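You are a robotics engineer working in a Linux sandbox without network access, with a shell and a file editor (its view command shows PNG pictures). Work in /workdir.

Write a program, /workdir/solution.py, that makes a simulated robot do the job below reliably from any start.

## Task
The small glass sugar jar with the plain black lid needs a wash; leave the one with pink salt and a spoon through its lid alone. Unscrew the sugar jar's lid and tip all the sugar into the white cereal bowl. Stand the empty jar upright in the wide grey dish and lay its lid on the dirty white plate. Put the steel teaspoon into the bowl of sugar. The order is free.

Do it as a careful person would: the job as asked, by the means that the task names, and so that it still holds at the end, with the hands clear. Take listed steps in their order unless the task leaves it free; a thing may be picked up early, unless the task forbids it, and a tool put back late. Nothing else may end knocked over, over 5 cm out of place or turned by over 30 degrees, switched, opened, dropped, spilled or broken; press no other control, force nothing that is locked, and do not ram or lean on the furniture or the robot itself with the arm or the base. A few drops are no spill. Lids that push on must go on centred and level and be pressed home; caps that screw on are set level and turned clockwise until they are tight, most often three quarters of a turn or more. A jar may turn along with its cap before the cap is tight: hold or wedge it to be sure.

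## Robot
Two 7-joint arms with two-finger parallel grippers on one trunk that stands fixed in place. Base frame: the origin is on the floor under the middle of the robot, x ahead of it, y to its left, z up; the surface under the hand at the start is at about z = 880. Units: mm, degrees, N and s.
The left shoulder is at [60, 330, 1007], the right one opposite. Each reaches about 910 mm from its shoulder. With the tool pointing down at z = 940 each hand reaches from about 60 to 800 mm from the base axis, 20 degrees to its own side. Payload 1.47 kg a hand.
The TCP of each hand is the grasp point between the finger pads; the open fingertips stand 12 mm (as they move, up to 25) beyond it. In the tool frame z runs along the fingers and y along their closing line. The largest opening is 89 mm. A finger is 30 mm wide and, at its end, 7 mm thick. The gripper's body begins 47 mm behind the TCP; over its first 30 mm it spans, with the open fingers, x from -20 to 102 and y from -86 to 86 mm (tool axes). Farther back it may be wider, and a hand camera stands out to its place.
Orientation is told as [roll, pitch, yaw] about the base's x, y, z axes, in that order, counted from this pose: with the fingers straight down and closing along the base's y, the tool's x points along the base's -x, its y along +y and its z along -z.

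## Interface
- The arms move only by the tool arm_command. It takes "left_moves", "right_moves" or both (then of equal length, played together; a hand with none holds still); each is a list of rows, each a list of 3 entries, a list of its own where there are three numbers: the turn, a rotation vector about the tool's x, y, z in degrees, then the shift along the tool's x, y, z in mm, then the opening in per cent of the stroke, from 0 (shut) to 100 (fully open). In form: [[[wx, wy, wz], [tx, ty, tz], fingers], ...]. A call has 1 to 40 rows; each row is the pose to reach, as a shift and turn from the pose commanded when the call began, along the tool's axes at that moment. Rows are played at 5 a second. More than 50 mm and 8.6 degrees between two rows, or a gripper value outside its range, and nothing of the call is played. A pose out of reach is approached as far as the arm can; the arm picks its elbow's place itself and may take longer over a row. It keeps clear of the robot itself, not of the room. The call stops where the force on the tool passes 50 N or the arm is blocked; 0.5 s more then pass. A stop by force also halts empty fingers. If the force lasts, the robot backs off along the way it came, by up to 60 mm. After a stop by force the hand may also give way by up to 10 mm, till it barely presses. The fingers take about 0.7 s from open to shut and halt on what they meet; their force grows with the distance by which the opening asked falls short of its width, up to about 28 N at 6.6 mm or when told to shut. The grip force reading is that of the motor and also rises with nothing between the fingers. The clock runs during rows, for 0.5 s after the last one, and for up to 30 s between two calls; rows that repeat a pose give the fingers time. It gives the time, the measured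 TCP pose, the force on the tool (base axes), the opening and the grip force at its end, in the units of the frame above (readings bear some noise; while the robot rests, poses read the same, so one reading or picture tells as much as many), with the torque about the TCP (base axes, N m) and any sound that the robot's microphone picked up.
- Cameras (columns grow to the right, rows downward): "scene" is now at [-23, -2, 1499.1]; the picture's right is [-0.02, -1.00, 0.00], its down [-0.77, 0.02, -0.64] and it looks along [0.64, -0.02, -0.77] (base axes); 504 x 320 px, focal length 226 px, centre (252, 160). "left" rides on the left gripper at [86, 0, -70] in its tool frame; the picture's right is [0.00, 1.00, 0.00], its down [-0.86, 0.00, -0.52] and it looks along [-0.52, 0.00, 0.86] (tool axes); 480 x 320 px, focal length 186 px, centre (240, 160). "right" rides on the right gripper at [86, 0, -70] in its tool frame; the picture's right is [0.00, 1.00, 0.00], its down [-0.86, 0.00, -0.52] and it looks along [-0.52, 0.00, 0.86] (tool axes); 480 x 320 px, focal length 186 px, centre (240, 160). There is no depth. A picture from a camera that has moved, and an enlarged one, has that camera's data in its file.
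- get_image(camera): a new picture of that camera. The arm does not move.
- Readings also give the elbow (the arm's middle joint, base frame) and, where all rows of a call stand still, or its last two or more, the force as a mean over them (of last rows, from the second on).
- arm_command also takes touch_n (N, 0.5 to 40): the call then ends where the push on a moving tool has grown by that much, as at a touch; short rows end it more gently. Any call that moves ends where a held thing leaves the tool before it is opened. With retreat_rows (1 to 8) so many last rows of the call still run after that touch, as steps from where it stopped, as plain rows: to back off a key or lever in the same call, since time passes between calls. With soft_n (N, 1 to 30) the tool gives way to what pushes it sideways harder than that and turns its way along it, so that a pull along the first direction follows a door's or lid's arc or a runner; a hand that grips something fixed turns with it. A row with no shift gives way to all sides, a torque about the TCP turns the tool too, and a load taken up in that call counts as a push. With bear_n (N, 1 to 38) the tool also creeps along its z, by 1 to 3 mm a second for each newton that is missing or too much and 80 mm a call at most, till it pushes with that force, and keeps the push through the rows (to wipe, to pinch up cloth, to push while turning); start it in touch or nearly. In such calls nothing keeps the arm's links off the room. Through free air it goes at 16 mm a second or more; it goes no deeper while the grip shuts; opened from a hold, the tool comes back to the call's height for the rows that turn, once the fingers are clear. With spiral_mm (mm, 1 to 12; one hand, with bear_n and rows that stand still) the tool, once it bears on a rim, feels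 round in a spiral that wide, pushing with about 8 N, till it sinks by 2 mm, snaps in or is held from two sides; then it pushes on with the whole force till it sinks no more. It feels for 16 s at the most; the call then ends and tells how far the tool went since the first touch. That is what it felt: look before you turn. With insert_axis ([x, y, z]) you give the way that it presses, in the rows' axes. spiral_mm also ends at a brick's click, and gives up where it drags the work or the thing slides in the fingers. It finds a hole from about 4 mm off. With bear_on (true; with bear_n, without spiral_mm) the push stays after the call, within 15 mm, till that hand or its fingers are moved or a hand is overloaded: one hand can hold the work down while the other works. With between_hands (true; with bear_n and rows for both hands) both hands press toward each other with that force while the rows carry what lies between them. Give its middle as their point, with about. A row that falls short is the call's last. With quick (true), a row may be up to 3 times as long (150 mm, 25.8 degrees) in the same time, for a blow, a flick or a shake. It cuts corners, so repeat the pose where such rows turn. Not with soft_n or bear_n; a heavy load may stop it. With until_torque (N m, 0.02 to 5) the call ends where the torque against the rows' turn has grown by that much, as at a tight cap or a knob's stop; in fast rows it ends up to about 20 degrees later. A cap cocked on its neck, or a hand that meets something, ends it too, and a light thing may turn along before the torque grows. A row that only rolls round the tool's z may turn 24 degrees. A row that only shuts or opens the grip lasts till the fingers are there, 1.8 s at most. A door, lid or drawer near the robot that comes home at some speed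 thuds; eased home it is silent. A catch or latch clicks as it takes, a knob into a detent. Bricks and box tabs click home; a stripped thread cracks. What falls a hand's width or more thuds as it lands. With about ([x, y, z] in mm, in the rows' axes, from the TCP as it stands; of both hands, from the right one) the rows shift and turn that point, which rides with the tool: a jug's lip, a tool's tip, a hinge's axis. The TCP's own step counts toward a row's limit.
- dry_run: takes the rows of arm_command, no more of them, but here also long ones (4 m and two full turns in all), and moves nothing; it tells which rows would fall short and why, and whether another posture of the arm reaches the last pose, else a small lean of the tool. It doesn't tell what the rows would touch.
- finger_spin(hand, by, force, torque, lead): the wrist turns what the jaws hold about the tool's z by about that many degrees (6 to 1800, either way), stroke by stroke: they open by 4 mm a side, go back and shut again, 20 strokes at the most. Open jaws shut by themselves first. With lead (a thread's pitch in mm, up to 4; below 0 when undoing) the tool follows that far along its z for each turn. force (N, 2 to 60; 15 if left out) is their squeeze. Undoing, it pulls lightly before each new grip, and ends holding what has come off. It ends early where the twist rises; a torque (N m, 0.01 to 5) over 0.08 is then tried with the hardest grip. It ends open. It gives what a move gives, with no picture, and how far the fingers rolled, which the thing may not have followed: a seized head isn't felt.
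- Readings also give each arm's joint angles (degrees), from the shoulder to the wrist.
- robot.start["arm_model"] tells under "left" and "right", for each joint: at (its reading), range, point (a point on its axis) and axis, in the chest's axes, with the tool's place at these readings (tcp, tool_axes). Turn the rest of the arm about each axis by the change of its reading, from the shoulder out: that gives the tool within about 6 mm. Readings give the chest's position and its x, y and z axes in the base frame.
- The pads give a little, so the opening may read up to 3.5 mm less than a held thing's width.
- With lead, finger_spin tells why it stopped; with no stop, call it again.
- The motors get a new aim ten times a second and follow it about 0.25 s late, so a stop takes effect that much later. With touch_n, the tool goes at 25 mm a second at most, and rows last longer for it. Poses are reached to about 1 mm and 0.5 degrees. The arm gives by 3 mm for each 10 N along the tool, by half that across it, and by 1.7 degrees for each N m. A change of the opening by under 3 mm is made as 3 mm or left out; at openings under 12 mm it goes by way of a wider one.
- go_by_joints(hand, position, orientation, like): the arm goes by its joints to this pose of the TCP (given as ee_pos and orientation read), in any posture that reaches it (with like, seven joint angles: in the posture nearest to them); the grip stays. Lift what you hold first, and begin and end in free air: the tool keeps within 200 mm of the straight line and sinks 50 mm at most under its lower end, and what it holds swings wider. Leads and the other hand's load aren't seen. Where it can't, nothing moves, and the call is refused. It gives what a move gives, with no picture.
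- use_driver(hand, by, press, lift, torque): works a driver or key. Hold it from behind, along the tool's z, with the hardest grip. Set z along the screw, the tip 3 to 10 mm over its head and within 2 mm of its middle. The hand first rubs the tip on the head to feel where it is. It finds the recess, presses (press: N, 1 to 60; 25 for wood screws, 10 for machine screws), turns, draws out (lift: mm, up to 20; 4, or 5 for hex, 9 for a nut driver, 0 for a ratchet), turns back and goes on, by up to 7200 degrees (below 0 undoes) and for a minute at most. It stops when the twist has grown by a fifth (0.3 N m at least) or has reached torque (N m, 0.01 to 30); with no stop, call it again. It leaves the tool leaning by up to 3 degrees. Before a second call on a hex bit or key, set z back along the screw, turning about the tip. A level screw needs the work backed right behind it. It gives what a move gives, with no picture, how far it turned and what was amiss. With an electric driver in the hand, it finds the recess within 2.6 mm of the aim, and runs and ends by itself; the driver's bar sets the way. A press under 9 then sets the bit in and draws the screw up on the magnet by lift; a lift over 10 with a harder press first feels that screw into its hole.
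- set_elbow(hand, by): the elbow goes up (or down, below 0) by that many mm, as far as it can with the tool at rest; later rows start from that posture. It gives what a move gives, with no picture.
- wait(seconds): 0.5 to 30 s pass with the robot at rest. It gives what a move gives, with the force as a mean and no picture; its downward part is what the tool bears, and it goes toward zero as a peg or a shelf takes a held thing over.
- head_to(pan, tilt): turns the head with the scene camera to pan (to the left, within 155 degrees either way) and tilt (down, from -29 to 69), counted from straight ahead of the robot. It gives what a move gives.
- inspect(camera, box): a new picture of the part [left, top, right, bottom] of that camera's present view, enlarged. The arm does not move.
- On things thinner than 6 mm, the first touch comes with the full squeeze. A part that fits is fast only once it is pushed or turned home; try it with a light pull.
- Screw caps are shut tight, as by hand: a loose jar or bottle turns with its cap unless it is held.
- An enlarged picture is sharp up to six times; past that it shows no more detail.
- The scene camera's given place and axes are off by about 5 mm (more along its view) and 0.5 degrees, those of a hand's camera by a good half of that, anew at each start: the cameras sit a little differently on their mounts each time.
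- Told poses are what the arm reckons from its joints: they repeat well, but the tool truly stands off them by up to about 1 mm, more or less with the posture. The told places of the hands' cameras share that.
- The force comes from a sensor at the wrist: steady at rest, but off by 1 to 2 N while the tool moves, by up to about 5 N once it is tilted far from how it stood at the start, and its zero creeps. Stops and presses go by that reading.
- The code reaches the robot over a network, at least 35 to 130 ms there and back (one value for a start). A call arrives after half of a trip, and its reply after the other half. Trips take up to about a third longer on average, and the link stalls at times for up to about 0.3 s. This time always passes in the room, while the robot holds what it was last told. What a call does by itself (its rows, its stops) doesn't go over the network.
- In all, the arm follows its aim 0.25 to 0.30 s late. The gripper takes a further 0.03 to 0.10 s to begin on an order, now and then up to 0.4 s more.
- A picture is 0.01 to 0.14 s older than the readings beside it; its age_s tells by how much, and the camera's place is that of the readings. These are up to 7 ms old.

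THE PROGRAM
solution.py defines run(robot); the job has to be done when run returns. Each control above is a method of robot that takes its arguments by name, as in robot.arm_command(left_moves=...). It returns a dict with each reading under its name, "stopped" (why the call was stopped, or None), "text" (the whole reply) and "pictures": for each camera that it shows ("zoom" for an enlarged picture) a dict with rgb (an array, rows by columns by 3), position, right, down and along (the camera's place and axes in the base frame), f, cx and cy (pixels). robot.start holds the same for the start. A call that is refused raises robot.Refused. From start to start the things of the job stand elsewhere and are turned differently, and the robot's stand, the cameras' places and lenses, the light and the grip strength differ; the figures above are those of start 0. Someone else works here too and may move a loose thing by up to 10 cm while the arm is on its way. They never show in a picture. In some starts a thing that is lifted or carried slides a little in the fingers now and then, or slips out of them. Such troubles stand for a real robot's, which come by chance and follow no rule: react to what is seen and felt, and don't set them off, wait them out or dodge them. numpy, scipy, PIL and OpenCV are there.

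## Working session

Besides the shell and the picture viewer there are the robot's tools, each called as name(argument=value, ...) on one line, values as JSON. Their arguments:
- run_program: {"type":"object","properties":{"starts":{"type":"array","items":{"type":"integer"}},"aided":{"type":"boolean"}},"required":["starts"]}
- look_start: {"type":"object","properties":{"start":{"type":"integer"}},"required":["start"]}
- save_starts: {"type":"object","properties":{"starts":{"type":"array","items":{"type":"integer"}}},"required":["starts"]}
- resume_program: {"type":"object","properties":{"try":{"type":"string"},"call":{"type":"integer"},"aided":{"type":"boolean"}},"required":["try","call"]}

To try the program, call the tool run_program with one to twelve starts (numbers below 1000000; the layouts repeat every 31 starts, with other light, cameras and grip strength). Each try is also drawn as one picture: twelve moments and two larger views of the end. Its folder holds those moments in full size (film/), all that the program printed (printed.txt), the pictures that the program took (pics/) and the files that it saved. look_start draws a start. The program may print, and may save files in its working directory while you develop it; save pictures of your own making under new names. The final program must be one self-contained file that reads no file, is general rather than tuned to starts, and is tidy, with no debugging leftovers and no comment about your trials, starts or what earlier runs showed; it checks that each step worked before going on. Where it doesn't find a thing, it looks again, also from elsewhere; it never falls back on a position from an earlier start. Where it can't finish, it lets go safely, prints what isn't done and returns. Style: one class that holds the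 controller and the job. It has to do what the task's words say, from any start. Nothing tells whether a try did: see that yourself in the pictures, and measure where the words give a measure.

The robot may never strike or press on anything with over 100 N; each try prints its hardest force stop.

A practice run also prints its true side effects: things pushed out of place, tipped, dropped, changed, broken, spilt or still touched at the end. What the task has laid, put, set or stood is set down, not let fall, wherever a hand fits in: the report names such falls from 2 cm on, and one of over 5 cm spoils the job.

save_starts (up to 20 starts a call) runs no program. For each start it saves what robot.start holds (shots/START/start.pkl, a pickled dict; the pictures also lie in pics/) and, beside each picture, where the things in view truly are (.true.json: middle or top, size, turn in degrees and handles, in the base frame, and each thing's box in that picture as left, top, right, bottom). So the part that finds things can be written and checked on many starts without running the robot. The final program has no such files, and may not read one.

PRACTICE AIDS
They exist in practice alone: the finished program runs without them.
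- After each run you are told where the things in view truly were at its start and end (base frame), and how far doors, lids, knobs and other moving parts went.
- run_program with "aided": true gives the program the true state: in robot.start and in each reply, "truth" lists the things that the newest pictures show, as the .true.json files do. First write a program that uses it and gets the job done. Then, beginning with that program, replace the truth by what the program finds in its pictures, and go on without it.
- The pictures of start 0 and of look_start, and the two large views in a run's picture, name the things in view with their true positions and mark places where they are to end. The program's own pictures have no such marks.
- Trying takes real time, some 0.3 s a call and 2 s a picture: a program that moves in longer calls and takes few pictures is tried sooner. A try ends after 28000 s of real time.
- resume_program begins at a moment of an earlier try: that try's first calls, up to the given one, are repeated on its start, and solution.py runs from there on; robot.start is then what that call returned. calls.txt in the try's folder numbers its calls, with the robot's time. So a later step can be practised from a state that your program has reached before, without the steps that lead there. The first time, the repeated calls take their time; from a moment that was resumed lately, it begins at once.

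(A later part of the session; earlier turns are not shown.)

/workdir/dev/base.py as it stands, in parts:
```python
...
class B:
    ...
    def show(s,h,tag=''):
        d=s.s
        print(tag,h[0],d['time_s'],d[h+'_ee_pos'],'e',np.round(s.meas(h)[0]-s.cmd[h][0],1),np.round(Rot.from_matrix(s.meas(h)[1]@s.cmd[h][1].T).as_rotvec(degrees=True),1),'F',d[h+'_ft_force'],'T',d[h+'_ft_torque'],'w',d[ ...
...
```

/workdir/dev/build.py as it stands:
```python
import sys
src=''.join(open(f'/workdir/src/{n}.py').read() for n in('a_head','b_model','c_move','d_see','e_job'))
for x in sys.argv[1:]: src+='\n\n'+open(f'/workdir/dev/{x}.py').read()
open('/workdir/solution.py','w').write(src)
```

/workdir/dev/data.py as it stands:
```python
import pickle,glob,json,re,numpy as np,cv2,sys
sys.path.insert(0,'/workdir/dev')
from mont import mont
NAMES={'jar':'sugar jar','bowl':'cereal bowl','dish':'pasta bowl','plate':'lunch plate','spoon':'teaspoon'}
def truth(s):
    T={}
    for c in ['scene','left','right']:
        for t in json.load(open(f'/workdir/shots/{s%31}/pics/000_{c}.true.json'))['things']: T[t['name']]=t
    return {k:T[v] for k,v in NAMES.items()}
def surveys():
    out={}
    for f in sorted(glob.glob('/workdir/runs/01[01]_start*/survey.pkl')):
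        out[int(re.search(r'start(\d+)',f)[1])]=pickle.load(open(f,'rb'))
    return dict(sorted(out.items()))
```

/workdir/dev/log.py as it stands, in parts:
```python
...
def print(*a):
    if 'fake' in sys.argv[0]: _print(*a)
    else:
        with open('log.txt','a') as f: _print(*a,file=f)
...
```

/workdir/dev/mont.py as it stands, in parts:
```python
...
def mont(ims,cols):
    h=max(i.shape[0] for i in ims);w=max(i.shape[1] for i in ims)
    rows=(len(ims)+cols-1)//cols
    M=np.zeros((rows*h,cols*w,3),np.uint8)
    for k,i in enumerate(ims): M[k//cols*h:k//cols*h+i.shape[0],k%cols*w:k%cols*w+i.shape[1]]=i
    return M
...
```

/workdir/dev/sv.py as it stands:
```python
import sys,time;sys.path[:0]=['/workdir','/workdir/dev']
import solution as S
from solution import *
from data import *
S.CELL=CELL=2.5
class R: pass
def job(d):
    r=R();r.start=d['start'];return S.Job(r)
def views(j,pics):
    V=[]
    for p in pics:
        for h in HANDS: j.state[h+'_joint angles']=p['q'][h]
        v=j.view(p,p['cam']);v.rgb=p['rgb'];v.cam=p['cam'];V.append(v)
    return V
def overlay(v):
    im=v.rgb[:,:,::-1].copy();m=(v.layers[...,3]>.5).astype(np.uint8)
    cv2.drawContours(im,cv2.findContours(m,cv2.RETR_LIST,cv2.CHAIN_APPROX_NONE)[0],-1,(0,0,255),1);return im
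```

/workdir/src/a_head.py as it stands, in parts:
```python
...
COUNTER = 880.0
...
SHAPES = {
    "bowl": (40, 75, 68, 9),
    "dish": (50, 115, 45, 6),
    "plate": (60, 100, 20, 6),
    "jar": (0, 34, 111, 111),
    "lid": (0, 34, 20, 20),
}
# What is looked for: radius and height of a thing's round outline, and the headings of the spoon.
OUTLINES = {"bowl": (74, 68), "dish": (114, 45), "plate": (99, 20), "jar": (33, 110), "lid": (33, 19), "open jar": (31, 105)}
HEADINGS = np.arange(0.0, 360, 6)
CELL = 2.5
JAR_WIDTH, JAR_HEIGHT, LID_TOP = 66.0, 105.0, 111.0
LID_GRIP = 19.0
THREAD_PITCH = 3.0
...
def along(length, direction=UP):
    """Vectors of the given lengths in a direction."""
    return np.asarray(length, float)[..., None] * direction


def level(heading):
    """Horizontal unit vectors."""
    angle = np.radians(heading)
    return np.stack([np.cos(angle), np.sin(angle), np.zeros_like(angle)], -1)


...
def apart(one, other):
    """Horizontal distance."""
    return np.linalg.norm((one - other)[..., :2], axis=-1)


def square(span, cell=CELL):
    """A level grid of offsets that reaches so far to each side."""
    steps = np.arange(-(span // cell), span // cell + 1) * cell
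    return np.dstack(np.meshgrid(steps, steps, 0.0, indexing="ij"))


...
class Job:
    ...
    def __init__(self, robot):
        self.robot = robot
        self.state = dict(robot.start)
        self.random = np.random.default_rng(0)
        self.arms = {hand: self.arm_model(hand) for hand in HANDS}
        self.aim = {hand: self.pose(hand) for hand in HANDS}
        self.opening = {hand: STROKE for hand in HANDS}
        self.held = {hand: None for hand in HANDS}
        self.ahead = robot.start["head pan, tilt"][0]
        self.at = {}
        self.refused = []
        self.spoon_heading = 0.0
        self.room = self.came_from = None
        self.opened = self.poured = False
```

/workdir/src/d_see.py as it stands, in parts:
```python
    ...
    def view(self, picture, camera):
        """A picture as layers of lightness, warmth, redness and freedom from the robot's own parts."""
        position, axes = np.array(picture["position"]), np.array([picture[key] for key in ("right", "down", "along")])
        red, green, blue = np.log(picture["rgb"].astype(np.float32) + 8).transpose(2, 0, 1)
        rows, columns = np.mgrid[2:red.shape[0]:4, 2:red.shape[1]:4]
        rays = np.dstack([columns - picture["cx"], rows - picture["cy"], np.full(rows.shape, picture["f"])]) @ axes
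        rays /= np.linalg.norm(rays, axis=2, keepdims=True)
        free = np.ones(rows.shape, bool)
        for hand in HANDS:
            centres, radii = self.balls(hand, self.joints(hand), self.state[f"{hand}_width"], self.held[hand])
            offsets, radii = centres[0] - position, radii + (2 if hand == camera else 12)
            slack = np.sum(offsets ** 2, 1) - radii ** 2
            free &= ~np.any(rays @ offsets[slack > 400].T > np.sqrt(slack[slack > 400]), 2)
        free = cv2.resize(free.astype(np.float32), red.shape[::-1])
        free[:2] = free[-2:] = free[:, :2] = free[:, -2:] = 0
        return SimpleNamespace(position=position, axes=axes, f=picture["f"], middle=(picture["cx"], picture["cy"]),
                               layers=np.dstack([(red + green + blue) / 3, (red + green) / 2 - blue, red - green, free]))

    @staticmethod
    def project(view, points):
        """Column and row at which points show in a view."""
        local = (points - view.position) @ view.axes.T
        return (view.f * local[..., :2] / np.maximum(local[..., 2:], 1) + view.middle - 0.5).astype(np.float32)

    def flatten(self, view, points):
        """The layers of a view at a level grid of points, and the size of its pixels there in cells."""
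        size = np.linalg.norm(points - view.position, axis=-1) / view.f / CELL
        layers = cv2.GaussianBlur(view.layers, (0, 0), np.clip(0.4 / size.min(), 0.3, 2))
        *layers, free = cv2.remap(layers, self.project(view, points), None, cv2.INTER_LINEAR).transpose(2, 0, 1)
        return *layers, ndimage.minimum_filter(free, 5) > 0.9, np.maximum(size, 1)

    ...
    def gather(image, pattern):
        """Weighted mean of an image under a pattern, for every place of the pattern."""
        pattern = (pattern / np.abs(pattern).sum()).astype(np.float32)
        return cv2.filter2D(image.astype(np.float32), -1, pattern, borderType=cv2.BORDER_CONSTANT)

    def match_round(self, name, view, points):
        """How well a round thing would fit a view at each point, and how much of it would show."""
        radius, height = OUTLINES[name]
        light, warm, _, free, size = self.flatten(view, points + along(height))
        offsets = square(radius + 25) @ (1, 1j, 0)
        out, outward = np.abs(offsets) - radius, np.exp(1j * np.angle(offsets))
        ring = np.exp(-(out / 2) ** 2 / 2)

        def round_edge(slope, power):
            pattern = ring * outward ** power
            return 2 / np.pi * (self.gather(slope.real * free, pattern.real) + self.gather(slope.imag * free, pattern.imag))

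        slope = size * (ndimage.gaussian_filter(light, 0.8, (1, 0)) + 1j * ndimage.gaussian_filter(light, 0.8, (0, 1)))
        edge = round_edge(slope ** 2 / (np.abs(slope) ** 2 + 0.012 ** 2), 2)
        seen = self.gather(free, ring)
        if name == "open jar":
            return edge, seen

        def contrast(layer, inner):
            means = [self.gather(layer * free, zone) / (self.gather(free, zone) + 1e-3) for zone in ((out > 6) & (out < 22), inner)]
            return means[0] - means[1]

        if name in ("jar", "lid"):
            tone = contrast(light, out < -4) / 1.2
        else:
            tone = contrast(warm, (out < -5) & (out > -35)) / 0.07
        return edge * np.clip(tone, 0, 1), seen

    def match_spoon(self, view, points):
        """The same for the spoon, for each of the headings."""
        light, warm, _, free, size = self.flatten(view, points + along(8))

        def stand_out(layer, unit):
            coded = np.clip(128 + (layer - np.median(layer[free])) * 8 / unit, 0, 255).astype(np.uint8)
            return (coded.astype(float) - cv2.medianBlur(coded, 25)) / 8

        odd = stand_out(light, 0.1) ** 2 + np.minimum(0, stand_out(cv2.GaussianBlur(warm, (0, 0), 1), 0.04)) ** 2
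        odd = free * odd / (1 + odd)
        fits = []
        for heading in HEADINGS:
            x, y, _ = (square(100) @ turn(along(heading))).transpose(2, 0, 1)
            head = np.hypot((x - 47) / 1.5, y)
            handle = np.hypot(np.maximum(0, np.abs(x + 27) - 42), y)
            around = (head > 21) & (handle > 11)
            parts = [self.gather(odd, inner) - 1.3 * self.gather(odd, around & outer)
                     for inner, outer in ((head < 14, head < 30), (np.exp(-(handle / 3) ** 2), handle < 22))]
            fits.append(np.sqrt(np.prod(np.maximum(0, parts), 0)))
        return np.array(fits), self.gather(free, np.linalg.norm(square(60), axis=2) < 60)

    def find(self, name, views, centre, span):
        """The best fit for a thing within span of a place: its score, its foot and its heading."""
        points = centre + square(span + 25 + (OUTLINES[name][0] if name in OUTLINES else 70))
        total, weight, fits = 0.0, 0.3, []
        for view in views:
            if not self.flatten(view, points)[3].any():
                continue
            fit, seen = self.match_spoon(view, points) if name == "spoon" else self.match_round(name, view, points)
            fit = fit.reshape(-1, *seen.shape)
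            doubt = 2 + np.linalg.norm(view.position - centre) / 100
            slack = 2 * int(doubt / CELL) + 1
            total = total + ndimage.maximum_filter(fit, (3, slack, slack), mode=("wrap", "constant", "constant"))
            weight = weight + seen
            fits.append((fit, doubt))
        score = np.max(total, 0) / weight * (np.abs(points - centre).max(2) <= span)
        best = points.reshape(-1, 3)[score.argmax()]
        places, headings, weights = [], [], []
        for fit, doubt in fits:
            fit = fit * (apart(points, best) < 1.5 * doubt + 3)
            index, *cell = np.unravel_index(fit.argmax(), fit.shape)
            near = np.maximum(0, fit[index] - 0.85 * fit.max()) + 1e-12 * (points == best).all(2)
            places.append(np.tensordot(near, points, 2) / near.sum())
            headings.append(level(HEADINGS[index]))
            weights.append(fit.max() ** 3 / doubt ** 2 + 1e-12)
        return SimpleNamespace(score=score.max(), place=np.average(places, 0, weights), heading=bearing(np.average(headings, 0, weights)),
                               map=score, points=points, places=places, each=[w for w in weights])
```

View /tmp/m.png

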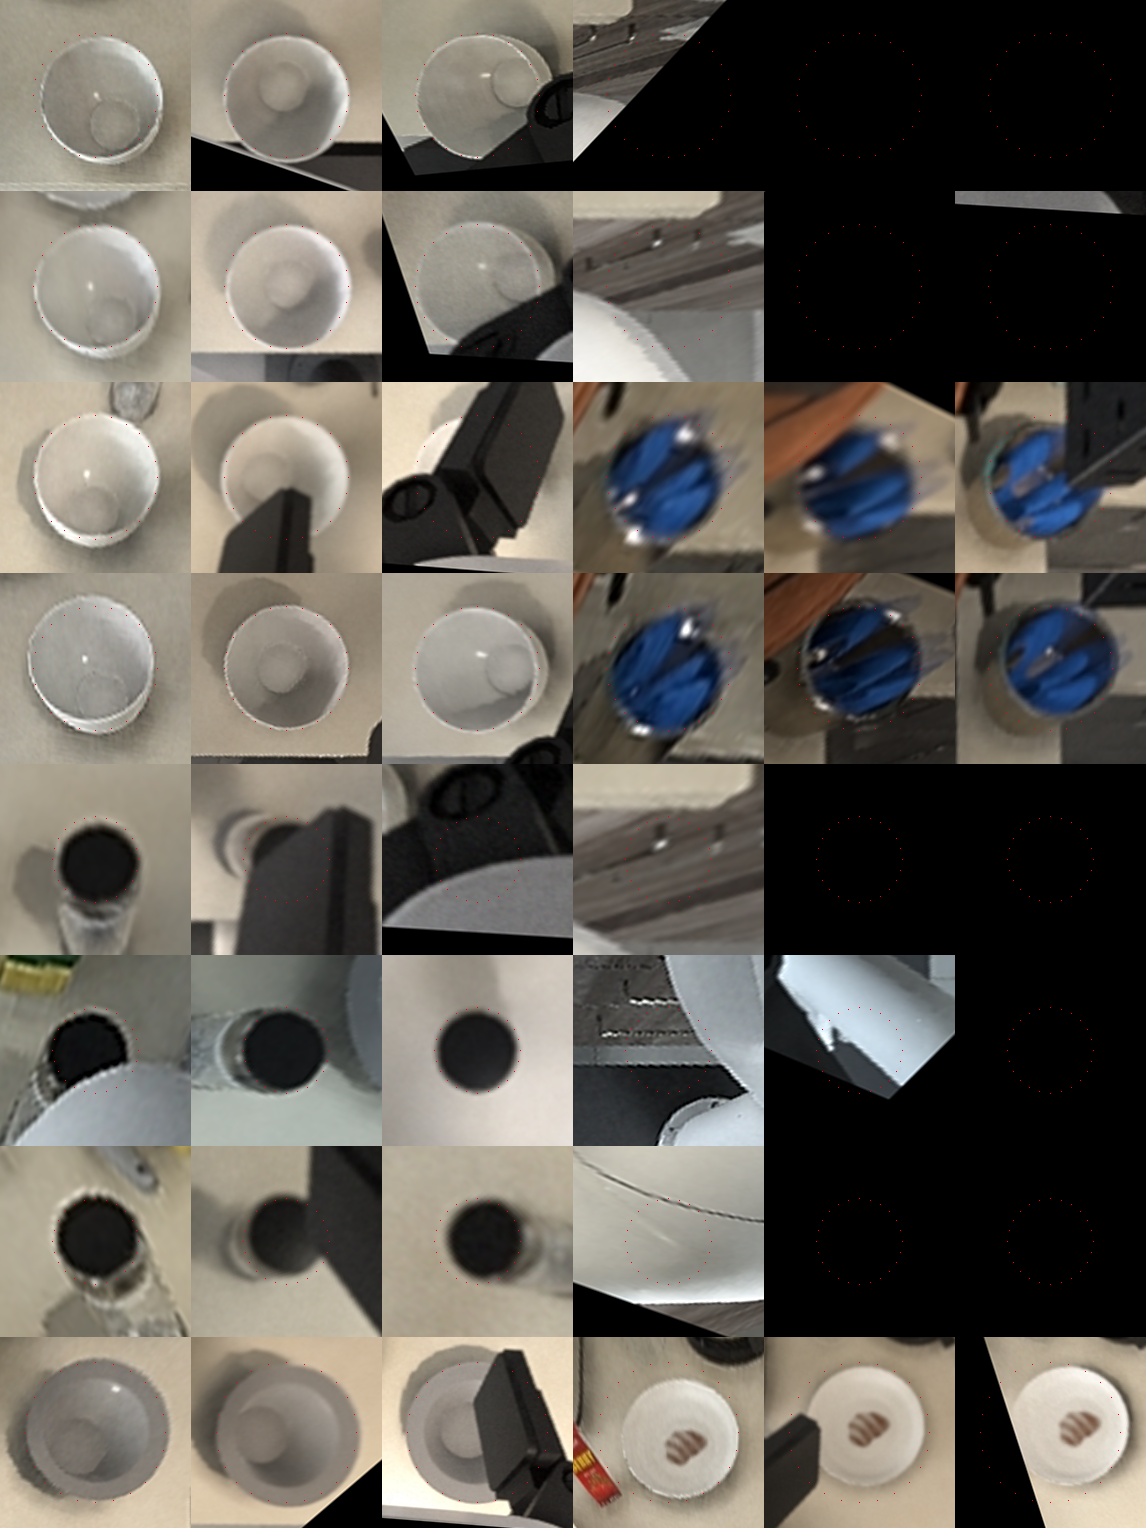

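```bash
cd /workdir && python - <<'E'
s=open('/workdir/src/d_see.py').read()
a=s.index('    def match_round');b=s.index('    def match_spoon')
s=s[:a]+'''    def match_round(self, name, view, points):
        """How well a round thing would fit a view at each point, and how much of it would show."""
        radius, height, darker, cooler = LOOKS[name]
        light, warm, _, free, size = self.flatten(view, points + along(height))
        offsets = square(radius + 25) @ (1, 1j, 0)
        out = np.abs(offsets) - radius
        ring = np.exp(-(out / 1.5) ** 2 / 2)
        across = ring * np.exp(2j * np.angle(offsets))
        slopes = [size * (ndimage.gaussian_filter(layer, blur, (1, 0)) + 1j * ndimage.gaussian_filter(layer, blur, (0, 1)))
                  for layer, blur in ((light, 0.7), (PP[0] * warm, 1.2))]
        edges = free * np.sum(np.square(slopes), 0) / (np.sum(np.abs(slopes) ** 2, 0) + PP[1] ** 2)
        fit = np.maximum(0, self.gather(edges.real, across.real) + self.gather(edges.imag, across.imag)) * 2 / np.pi
        for layer, band in ((light, darker), (warm, cooler)):
            if band:
                layer = free * (layer - np.median(layer[free]))
                outside, inside = (self.gather(layer, zone) / (self.gather(free, zone) + 0.01)
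                                   for zone in ((out > 5) & (out < 22), (out < -4) & (out > -35)))
                fit *= np.interp(outside - inside, band, (0, 1, 1, 0))
        return fit, self.gather(free, ring)

'''+s[b:]
s=s.replace("(OUTLINES[name][0] if name in OUTLINES else 70)","(LOOKS[name][0] if name in LOOKS else 70)").replace("0.0, 0.3, []","0.0, 0.5, []")
open('/workdir/src/d_see.py','w').write(s)
s=open('/workdir/src/a_head.py').read()
a=s.index('# What is looked for');b=s.index('HEADINGS =')
s=s[:a]+'''# How round things look: radius and height of the outline, then by how much they are darker and
# cooler than what is around them (too little, enough, not yet too much, too much).
LOOKS = {
    "bowl": (74, 68, (-1.2, -0.8, 0.15, 0.5), (-0.02, 0.05, 0.3, 0.45)),
    "dish": (114, 45, (-0.1, 0.15, 1.1, 1.6), (-0.02, 0.05, 0.3, 0.45)),
    "plate": (99, 20, (-1.0, -0.7, 0.05, 0.3), (-0.02, 0.05, 0.3, 0.45)),
    "jar": (32, 111, (0.4, 1.2, 8, 9), None),
    "lid": (32, 20, (0.4, 1.2, 8, 9), None),
    "open jar": (31, 105, None, None),
}
PP = [2, 0.012]
'''+s[b:]
open('/workdir/src/a_head.py','w').write(s)
E
cat > dev/t4.py <<'E'
from sv import *
D=surveys();names=sys.argv[1].split(',');idx=eval(sys.argv[2])
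if len(sys.argv)>3: exec(sys.argv[3])
res={n:[] for n in names}
for s,d in D.items():
    j=job(d);V=views(j,d['pics']);T=truth(s);out=[];t0=time.time()
    c=np.array([0,0,880.])+520*level(j.ahead)
    for n in names:
        f=j.find(n,[V[i] for i in idx],c,620);t=np.array(T[n]['centre'],float)
        far=(f.map*(apart(f.points,t)>45));k=far.argmax()
        res[n].append((f.score,far.max(),apart(f.place,t),s,(f.heading-T[n]['yaw']+180)%360-180,*f.points.reshape(-1,3)[k][:2]))
np.set_printoptions(precision=2,suppress=True,linewidth=200)
for n,r in res.items():
    r=np.array(r);print(n,'true',np.sort(r[:,0])[[0,1,2,9]],'false',np.sort(r[:,1])[[-1,-2,-3,9]],'err',np.sort(r[:,2])[[-1,-2,9]],'worst',r[(r[:,0]-r[:,1]).argmin()])
    if n=='spoon': print(r)
E
python dev/build.py && cd dev && (timeout 550 python t4.py jar,bowl,dish,plate 3,6,7 & timeout 550 python t4.py bowl,dish,plate 3,6,7 "S.PP[:]=[1,.008]" >/tmp/o2; wait; cat /tmp/o2; timeout 400 python t4.py spoon 4,5,6,7)
```

```text
jar true [0.6  0.62 0.63 0.75] false [0.44 0.33 0.31 0.26] err [9.66 8.39 3.51] worst [   0.6     0.31    3.67  119.   -152.    751.34   23.43]
bowl true [0.6  0.63 0.64 0.73] false [0.38 0.36 0.36 0.34] err [10.05  5.98  3.13] worst [  0.6    0.35   2.   117.   -87.   570.48 202.28]
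dish true [0.61 0.61 0.64 0.74] false [0.43 0.43 0.4  0.33] err [12.46  8.35  4.  ] worst [   0.61    0.43   12.46  112.    151.    505.27 -612.61]
plate true [0.72 0.73 0.74 0.77] false [0.41 0.4  0.4  0.38] err [7.51 7.   2.97] worst [  0.72   0.38   7.51 120.    45.   240.53 582.78]
bowl true [0.6  0.62 0.63 0.72] false [0.39 0.38 0.36 0.34] err [10.12  6.06  3.28] worst [  0.6    0.36   1.72 117.   -87.   570.48 202.28]
dish true [0.6  0.61 0.62 0.73] false [0.43 0.42 0.4  0.34] err [12.57  8.51  4.07] worst [   0.6     0.42   12.57  112.    151.    495.27 -612.61]
plate true [0.72 0.72 0.72 0.75] false [0.41 0.41 0.39 0.38] err [7.67 7.25 2.75] worst [  0.73   0.41   3.87  97.    19.   474.96 -92.83]
spoon true [0.46 0.47 0.53 0.63] false [0.69 0.64 0.6  0.51] err [697.56 620.62   8.08] worst [  0.46   0.46 517.68  97.   -74.   702.46 367.17]
[[   0.65    0.46    2.89   93.     -1.    756.69  468.47]
 [   0.55    0.51    7.96   94.     -1.    214.42   91.54]
 [   0.74    0.52    4.36   95.      0.    143.82 -282.23]
 [   0.6     0.44   15.97   96.     -1.01  258.7  -740.5 ]
 [   0.46    0.46  517.68   97.    -74.    702.46  367.17]
 [   0.62    0.5     8.08   98.     -2.    210.25   -7.83]
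 [   0.53    0.53  506.18  101.     40.    196.32   -4.73]
 [   0.6     0.6   697.56  102.     27.54  331.74  491.88]
 [   0.69    0.69  539.97  104.     -3.    141.2    46.72]
 [   0.47    0.47  620.62  105.    -45.74  866.09  428.54]
 [   0.68    0.41    2.45  106.      2.    926.33  376.91]
 [   0.67    0.5     6.72  108.      1.    243.84 -214.07]
 [   0.63    0.43   10.31  112.      1.46  145.27 -277.61]
 [   0.54    0.54  508.73  117.     88.    220.48  152.28]
 [   0.71    0.6     4.01  119.     -1.    226.34  198.43]
 [   0.6     0.45    3.3   120.      3.    168.03 -144.72]
 [   0.64    0.64  582.78  121.   -112.    172.1    42.2 ]
 [   0.69    0.57    2.25  122.     -3.    290.21  361.84]
 [   0.67    0.58    1.49  123.     -1.    226.01  178.23]]
```

```bash
cd /workdir/dev && cat > t6.py <<'E'
from sv import *
D=surveys();ims=[]
def bare(j,v):
    L,W,Rr,free=v.layers.transpose(2,0,1)
    c=np.array([0,0,880.])+540*level(j.ahead)
    sm=cv2.GaussianBlur(v.layers,(0,0),1.5)
    grad=ndimage.gaussian_gradient_magnitude(L,1.0)
    pts=cv2.remap(np.dstack([sm[...,:3],free*(grad<.012)]),j.project(v,c+square(260,10)),None,cv2.INTER_NEAREST)
    pts=pts[pts[...,3]>.9]
    pts=pts[pts[:,1]>np.percentile(pts[:,1],40)]
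    ref=np.median(pts,0)
    d=sm-ref
    return d,grad,free
for s,i in eval(sys.argv[1]):
    d=D[s];j=job(d);v=views(j,d['pics'])[i]
    dd,g,free=bare(j,v)
    cm=lambda x:cv2.applyColorMap(np.clip(x*255,0,255).astype(np.uint8),cv2.COLORMAP_TURBO)
    ims+=[v.rgb[:,:,::-1],cm(dd[...,1]/.3+.5),cm(dd[...,2]/.2+.5),cm(g/.04)]
cv2.imwrite('/tmp/m.png',mont(ims,4))
E
python t6.py "[(93,6),(94,7),(97,3),(104,6),(122,7)]"
```

```text
(no output)
```

View /tmp/m.png

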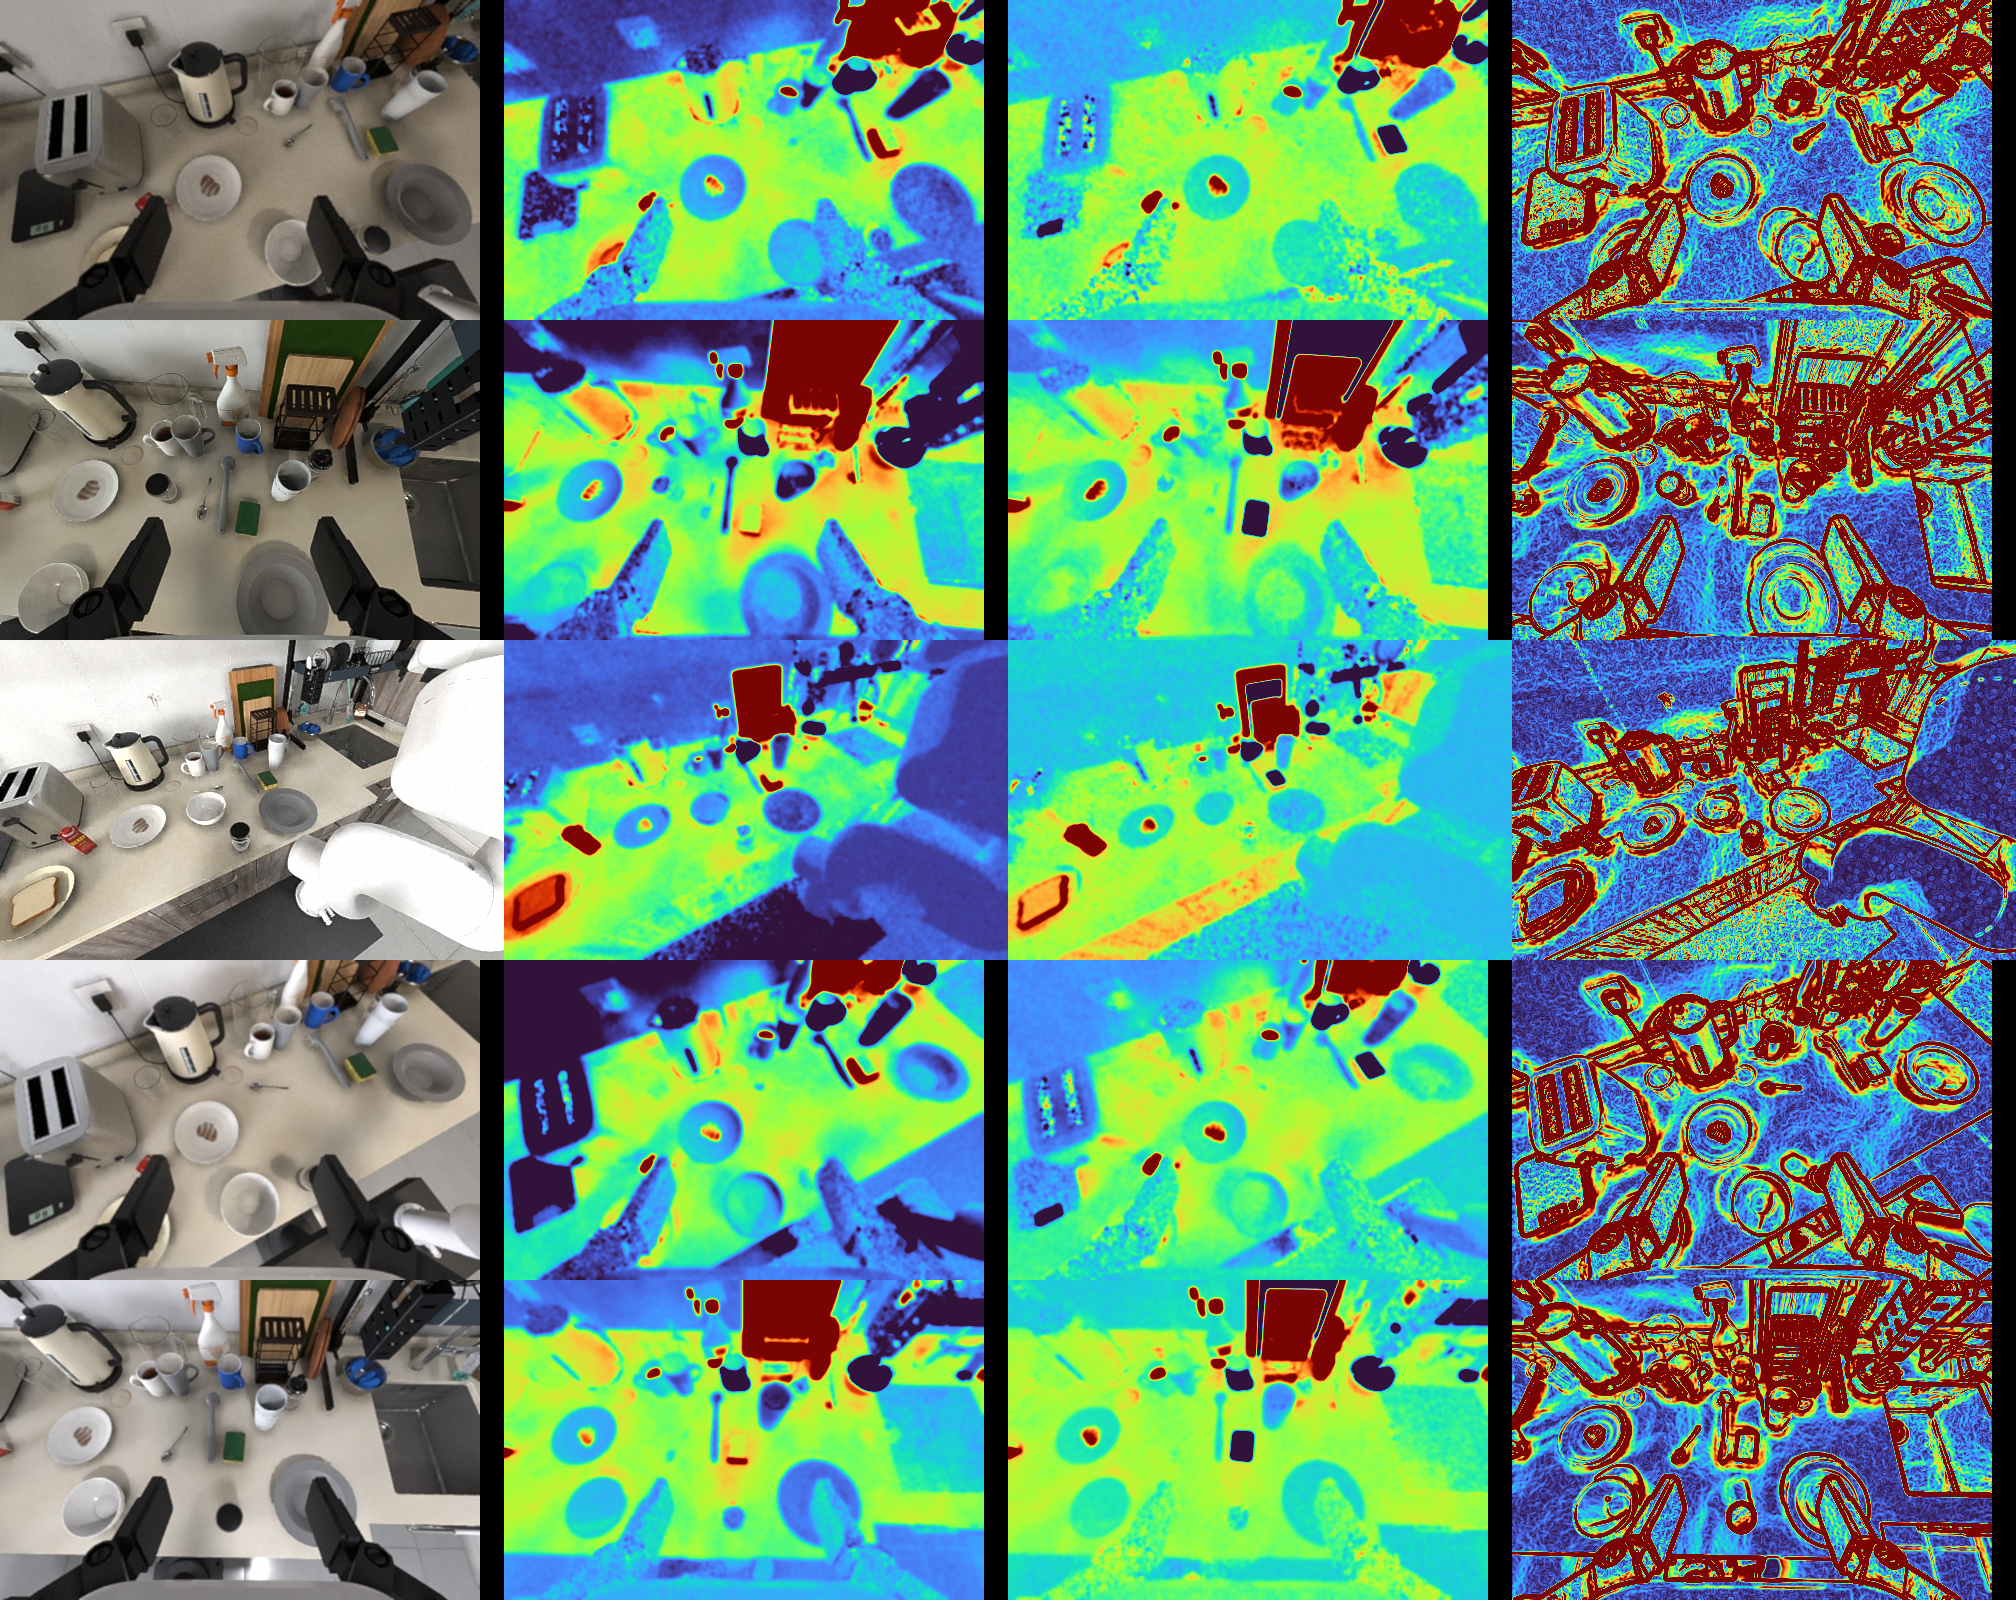

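```bash
cd /workdir && python - <<'E'
s=open('/workdir/src/d_see.py').read()
a=s.index('        return SimpleNamespace(position=position');b=s.index('    @staticmethod\n    def project')
s=s[:a]+'''        view = SimpleNamespace(position=position, axes=axes, f=picture["f"], middle=(picture["cx"], picture["cy"]),
                               layers=np.dstack([(red + green + blue) / 3, (red + green) / 2 - blue, red - green, free]))
        view.layers[..., 2] = self.bare_counter(view)
        return view

    def bare_counter(self, view):
        """The pixels that show bare counter: large, smooth patches of its colour."""
        colours = cv2.GaussianBlur(view.layers[..., :3], (0, 0), 1.5)
        smooth = (ndimage.gaussian_gradient_magnitude(view.layers[..., 0], 1) < 0.028) & (view.layers[..., 3] > 0.9)
        samples = self.sample(view, np.dstack([colours, smooth]), self.middle + square(300, 10)).reshape(-1, 4)
        samples = samples[samples[:, 3] > 0.99, :3]
        if len(samples) < 20:
            return 0
        usual = np.median(samples[samples[:, 1] >= np.percentile(samples[:, 1], 40)], 0)
        alike = np.all(np.abs(colours - usual + (0.3, -0.01, 0)) < (0.7, 0.075, 0.04), 2)
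        labels = ndimage.label(ndimage.binary_opening(smooth & alike))[0]
        areas = np.bincount(labels.ravel())[1:]
        return ndimage.binary_dilation(np.isin(labels, 1 + np.flatnonzero(areas > 0.15 * areas.max(initial=0))), iterations=2)

    def map_clutter(self, views):
        """Carve away the space through which bare counter is seen; what stays is taken as clutter."""
        grid = self.middle + square(800, 10)
        solid = np.ones((CLUTTER_LEVELS, *grid.shape[:2]), bool)
        for view in views:
            for index, layer in enumerate(solid):
                layer &= self.sample(view, view.layers[..., 2], grid + along(10 * index)) < 0.5
        self.bare = grid[~solid[0]]
        solid &= np.maximum.accumulate(ndimage.maximum_filter(~solid[0], (1, 31)))
        for name, place in self.at.items():
            solid &= apart(grid, place) > (SHAPES[name][1] + 25 if name in SHAPES else 0)
        solid = np.minimum.accumulate(solid)
        self.solid=solid

'''+s[b:]
s=s.replace('''    def flatten(''','''    def sample(self, view, layers, points):
        return cv2.remap(layers.astype(np.float32), self.project(view, points), None, cv2.INTER_LINEAR)

    def flatten(''').replace("cv2.remap(layers, self.project(view, points), None, cv2.INTER_LINEAR).transpose","self.sample(view, layers, points).transpose")
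open('/workdir/src/d_see.py','w').write(s)
s=open('/workdir/src/a_head.py').read()
s=s.replace("CELL = 2.5\n","CELL = 2.5\nCLUTTER_LEVELS = 26\n").replace('''        self.at = {}
''','''        self.middle = along(COUNTER) + 540 * level(self.ahead)
        self.at = {}
''')
open('/workdir/src/a_head.py','w').write(s)
E
python dev/build.py; cd dev; cat > t7.py <<'E'
from sv import *
D=surveys();ims=[]
for s in eval(sys.argv[1]):
    d=D[s];j=job(d);V=views(j,d['pics']);T=truth(s)
    j.at={n:np.array(t['centre'][:2]+[880.]) for n,t in T.items()}
    j.map_clutter(V)
    for i in (3,6,7):
        im=V[i].rgb[:,:,::-1].copy();im[V[i].layers[...,2]>.5]=im[V[i].layers[...,2]>.5]*np.array([.6,1,.6]);ims.append(im)
    H=j.solid.sum(0)[::-1,::-1];im=cv2.applyColorMap((H*9.8).astype(np.uint8),cv2.COLORMAP_TURBO);im=cv2.resize(im,None,fx=3,fy=3,interpolation=0)
    for n,p in j.at.items():
        u=(j.middle-p)/10*3+241;cv2.circle(im,(int(u[1]),int(u[0])),int(SHAPES[n][1]*.3) if n in SHAPES else 3,(255,255,255),1)
    ims.append(im[90:410])
cv2.imwrite('/tmp/m.png',mont(ims,4))
E
python t7.py 93,94,97,104,112,120
```

```text
(no output)
```

View /tmp/m.png

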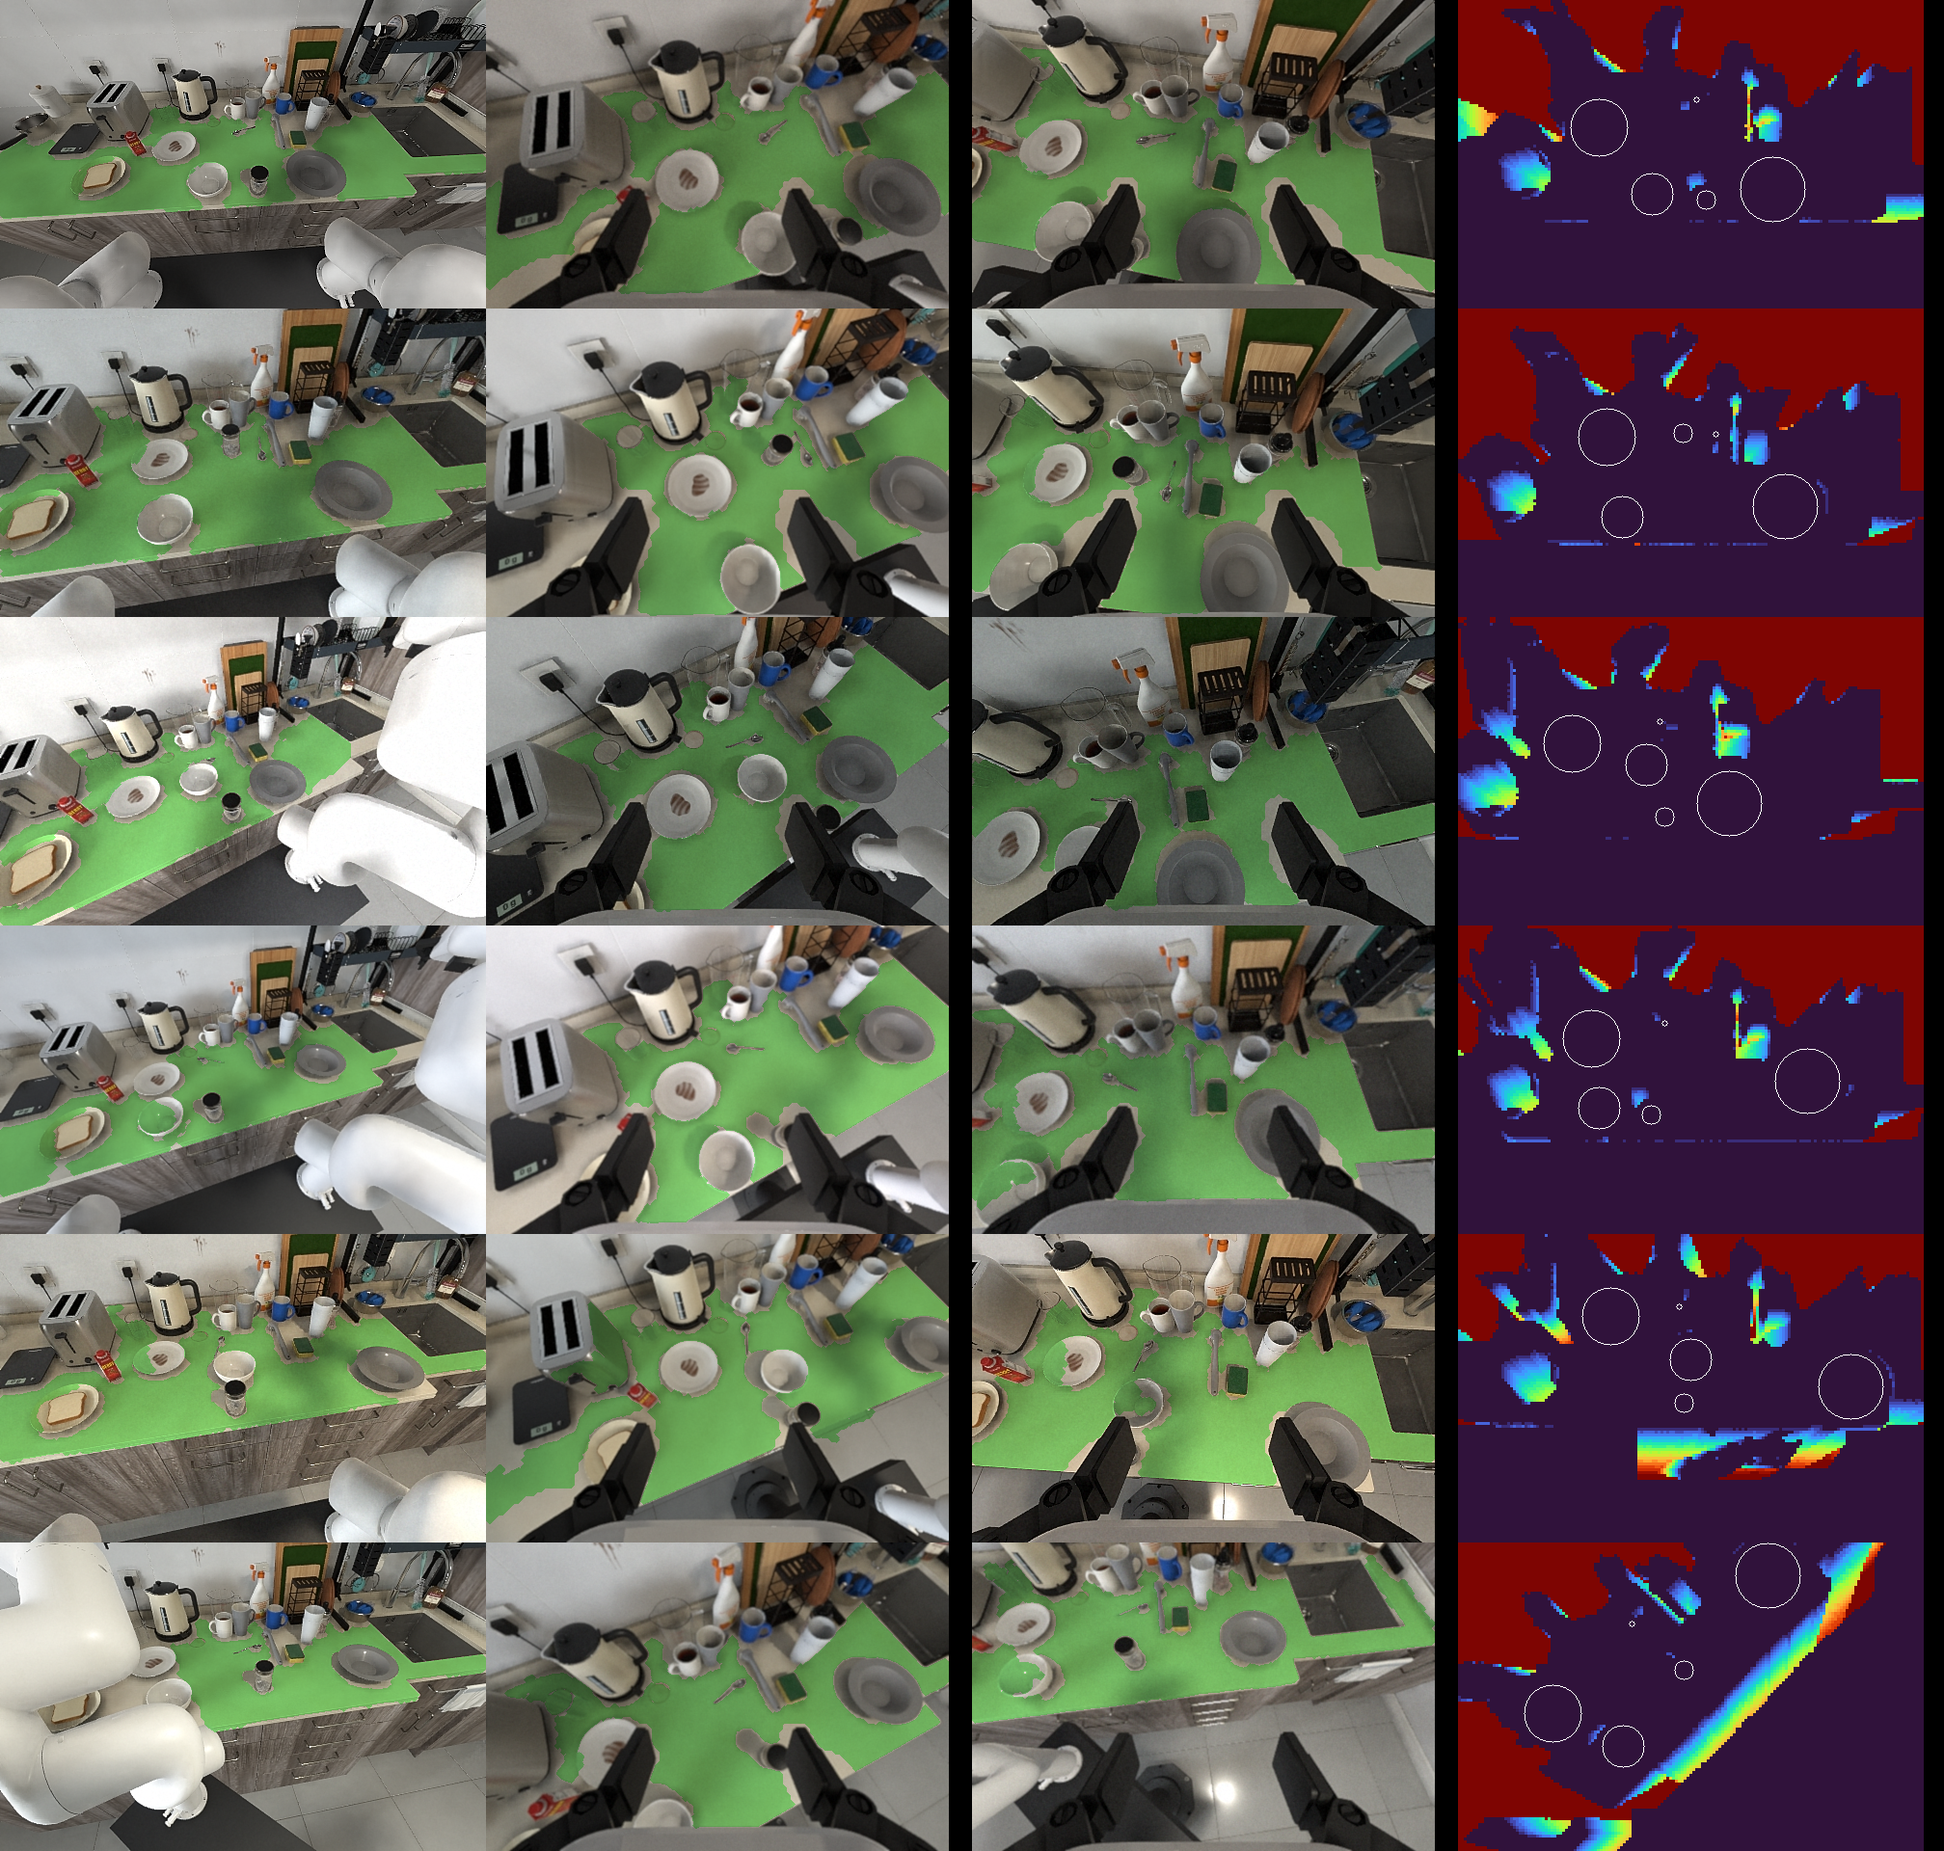

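```bash
cd /workdir && python - <<'E'
s=open('/workdir/src/d_see.py').read()
a=s.index('        solid = np.ones((CLUTTER');b=s.index('    @staticmethod\n    def project')
s=s[:a]+'''        heights = 10.0 * np.arange(CLUTTER_LEVELS)
        votes = np.array([sum(self.sample(view, view.layers[..., 2], grid + along(height)) > 0.5 for view in views)
                          for height in heights])
        counter = np.zeros(grid.shape[:2], np.uint8)
        cv2.fillConvexPoly(counter, cv2.convexHull(cv2.findNonZero(np.uint8(ndimage.binary_opening(votes[0] > 1, iterations=2)))), 1)
        taken = (votes[0] == 0) & (np.maximum.accumulate(counter) > 0)
        for name, place in self.at.items():
            taken &= apart(grid, place) > (SHAPES[name][1] + 25 if name in SHAPES else 60)
        steady = 50 * (ndimage.maximum_filter(ndimage.distance_transform_edt(taken), 5) - 0.9)
        solid = np.minimum.accumulate(votes == 0) & taken & (heights[:, None, None] < steady)
        self.solid=solid

'''+s[b:]
s=s.replace("light, warm, _, free, size = self.flatten(view, points + along(8))","light, warm, bare, free, size = self.flatten(view, points + along(8))")
s=s.replace('''            fits.append(np.sqrt(np.prod(np.maximum(0, parts), 0)))
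        return np.array(fits), self.gather(free, np.linalg.norm(square(60), axis=2) < 60)''','''            fits.append(np.sqrt(np.prod(np.maximum(0, parts), 0)))
        disc = np.linalg.norm(square(60), axis=2) < 60
        seen = self.gather(free, disc)
        return np.array(fits) * np.minimum(1, 2.5 * self.gather(bare, disc) / (seen + 0.01)), seen''')
open('/workdir/src/d_see.py','w').write(s)
E
python dev/build.py; cd dev; (timeout 500 python t4.py spoon 4,5,6,7 & timeout 500 python t4.py spoon 3,6,7 > /tmp/o2; wait; head -1 /tmp/o2)
```

```text
spoon true [0.36 0.37 0.4  0.6 ] false [0.6  0.6  0.58 0.38] err [697.56 676.87   4.47] worst [   0.37    0.37  653.14  101.   -104.    331.32  392.77]
[[   0.65    0.39    2.89   93.     -1.    266.69   45.97]
 [   0.55    0.43    7.96   94.     -1.    216.92 -233.46]
 [   0.74    0.36    4.36   95.      0.    618.82 -227.23]
 [   0.6     0.4    15.97   96.     -1.01  343.7   459.5 ]
 [   0.4     0.4     3.06   97.      3.53  732.46  364.67]
 [   0.62    0.32    8.08   98.     -2.    657.75 -180.33]
 [   0.37    0.37  653.14  101.   -104.    331.32  392.77]
 [   0.6     0.6   697.56  102.     27.54  331.74  491.88]
 [   0.57    0.35    4.47  104.     -2.78  763.7   376.72]
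 [   0.36    0.36  676.87  105.   -116.    393.59  456.04]
 [   0.68    0.37    2.45  106.      2.    566.33  374.41]
 [   0.67    0.38    6.72  108.      1.    858.84  370.93]
 [   0.6     0.32    8.98  112.      1.18  737.77  -52.61]
 [   0.54    0.54  509.19  117.     88.    220.48  152.28]
 [   0.71    0.6     4.01  119.     -1.    226.34  198.43]
 [   0.6     0.37    3.3   120.      3.    323.03  550.28]
 [   0.63    0.33    1.21  121.     -0.53  607.1   517.2 ]
 [   0.69    0.5     2.25  122.     -3.    640.21 -230.66]
 [   0.67    0.58    1.49  123.     -1.    226.01  178.23]]
spoon true [0.32 0.38 0.39 0.59] false [0.48 0.43 0.42 0.35] err [777.19 703.74   3.78] worst [   0.39    0.39  777.19   97.   -158.05  319.96 -852.83]
```

```bash
cd /workdir/dev && cat > t8.py <<'E'
from sv import *
D=surveys();ims=[]
def crop(j,v,p):
    X=np.array([p[0],p[1],888])-square(120,120/95)
    return cv2.remap(np.ascontiguousarray(v.rgb[:,:,::-1]),j.project(v,X),None,cv2.INTER_CUBIC)
for s,p in [(97,(732,364)),(101,(331,392)),(105,(393,456)),(102,(331,491)),(117,(220,152)),(122,(640,-230)),(94,(217,-233))]:
    d=D[s];j=job(d);V=views(j,d['pics']);V=V[4:];t=np.array(truth(s)['spoon']['centre'],float)
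    ims+=[crop(j,v,t) for v in V]+[crop(j,v,p) for v in V]
cv2.imwrite('/tmp/m.png',mont(ims,8))
E
python t8.py
```

```text
(no output)
```

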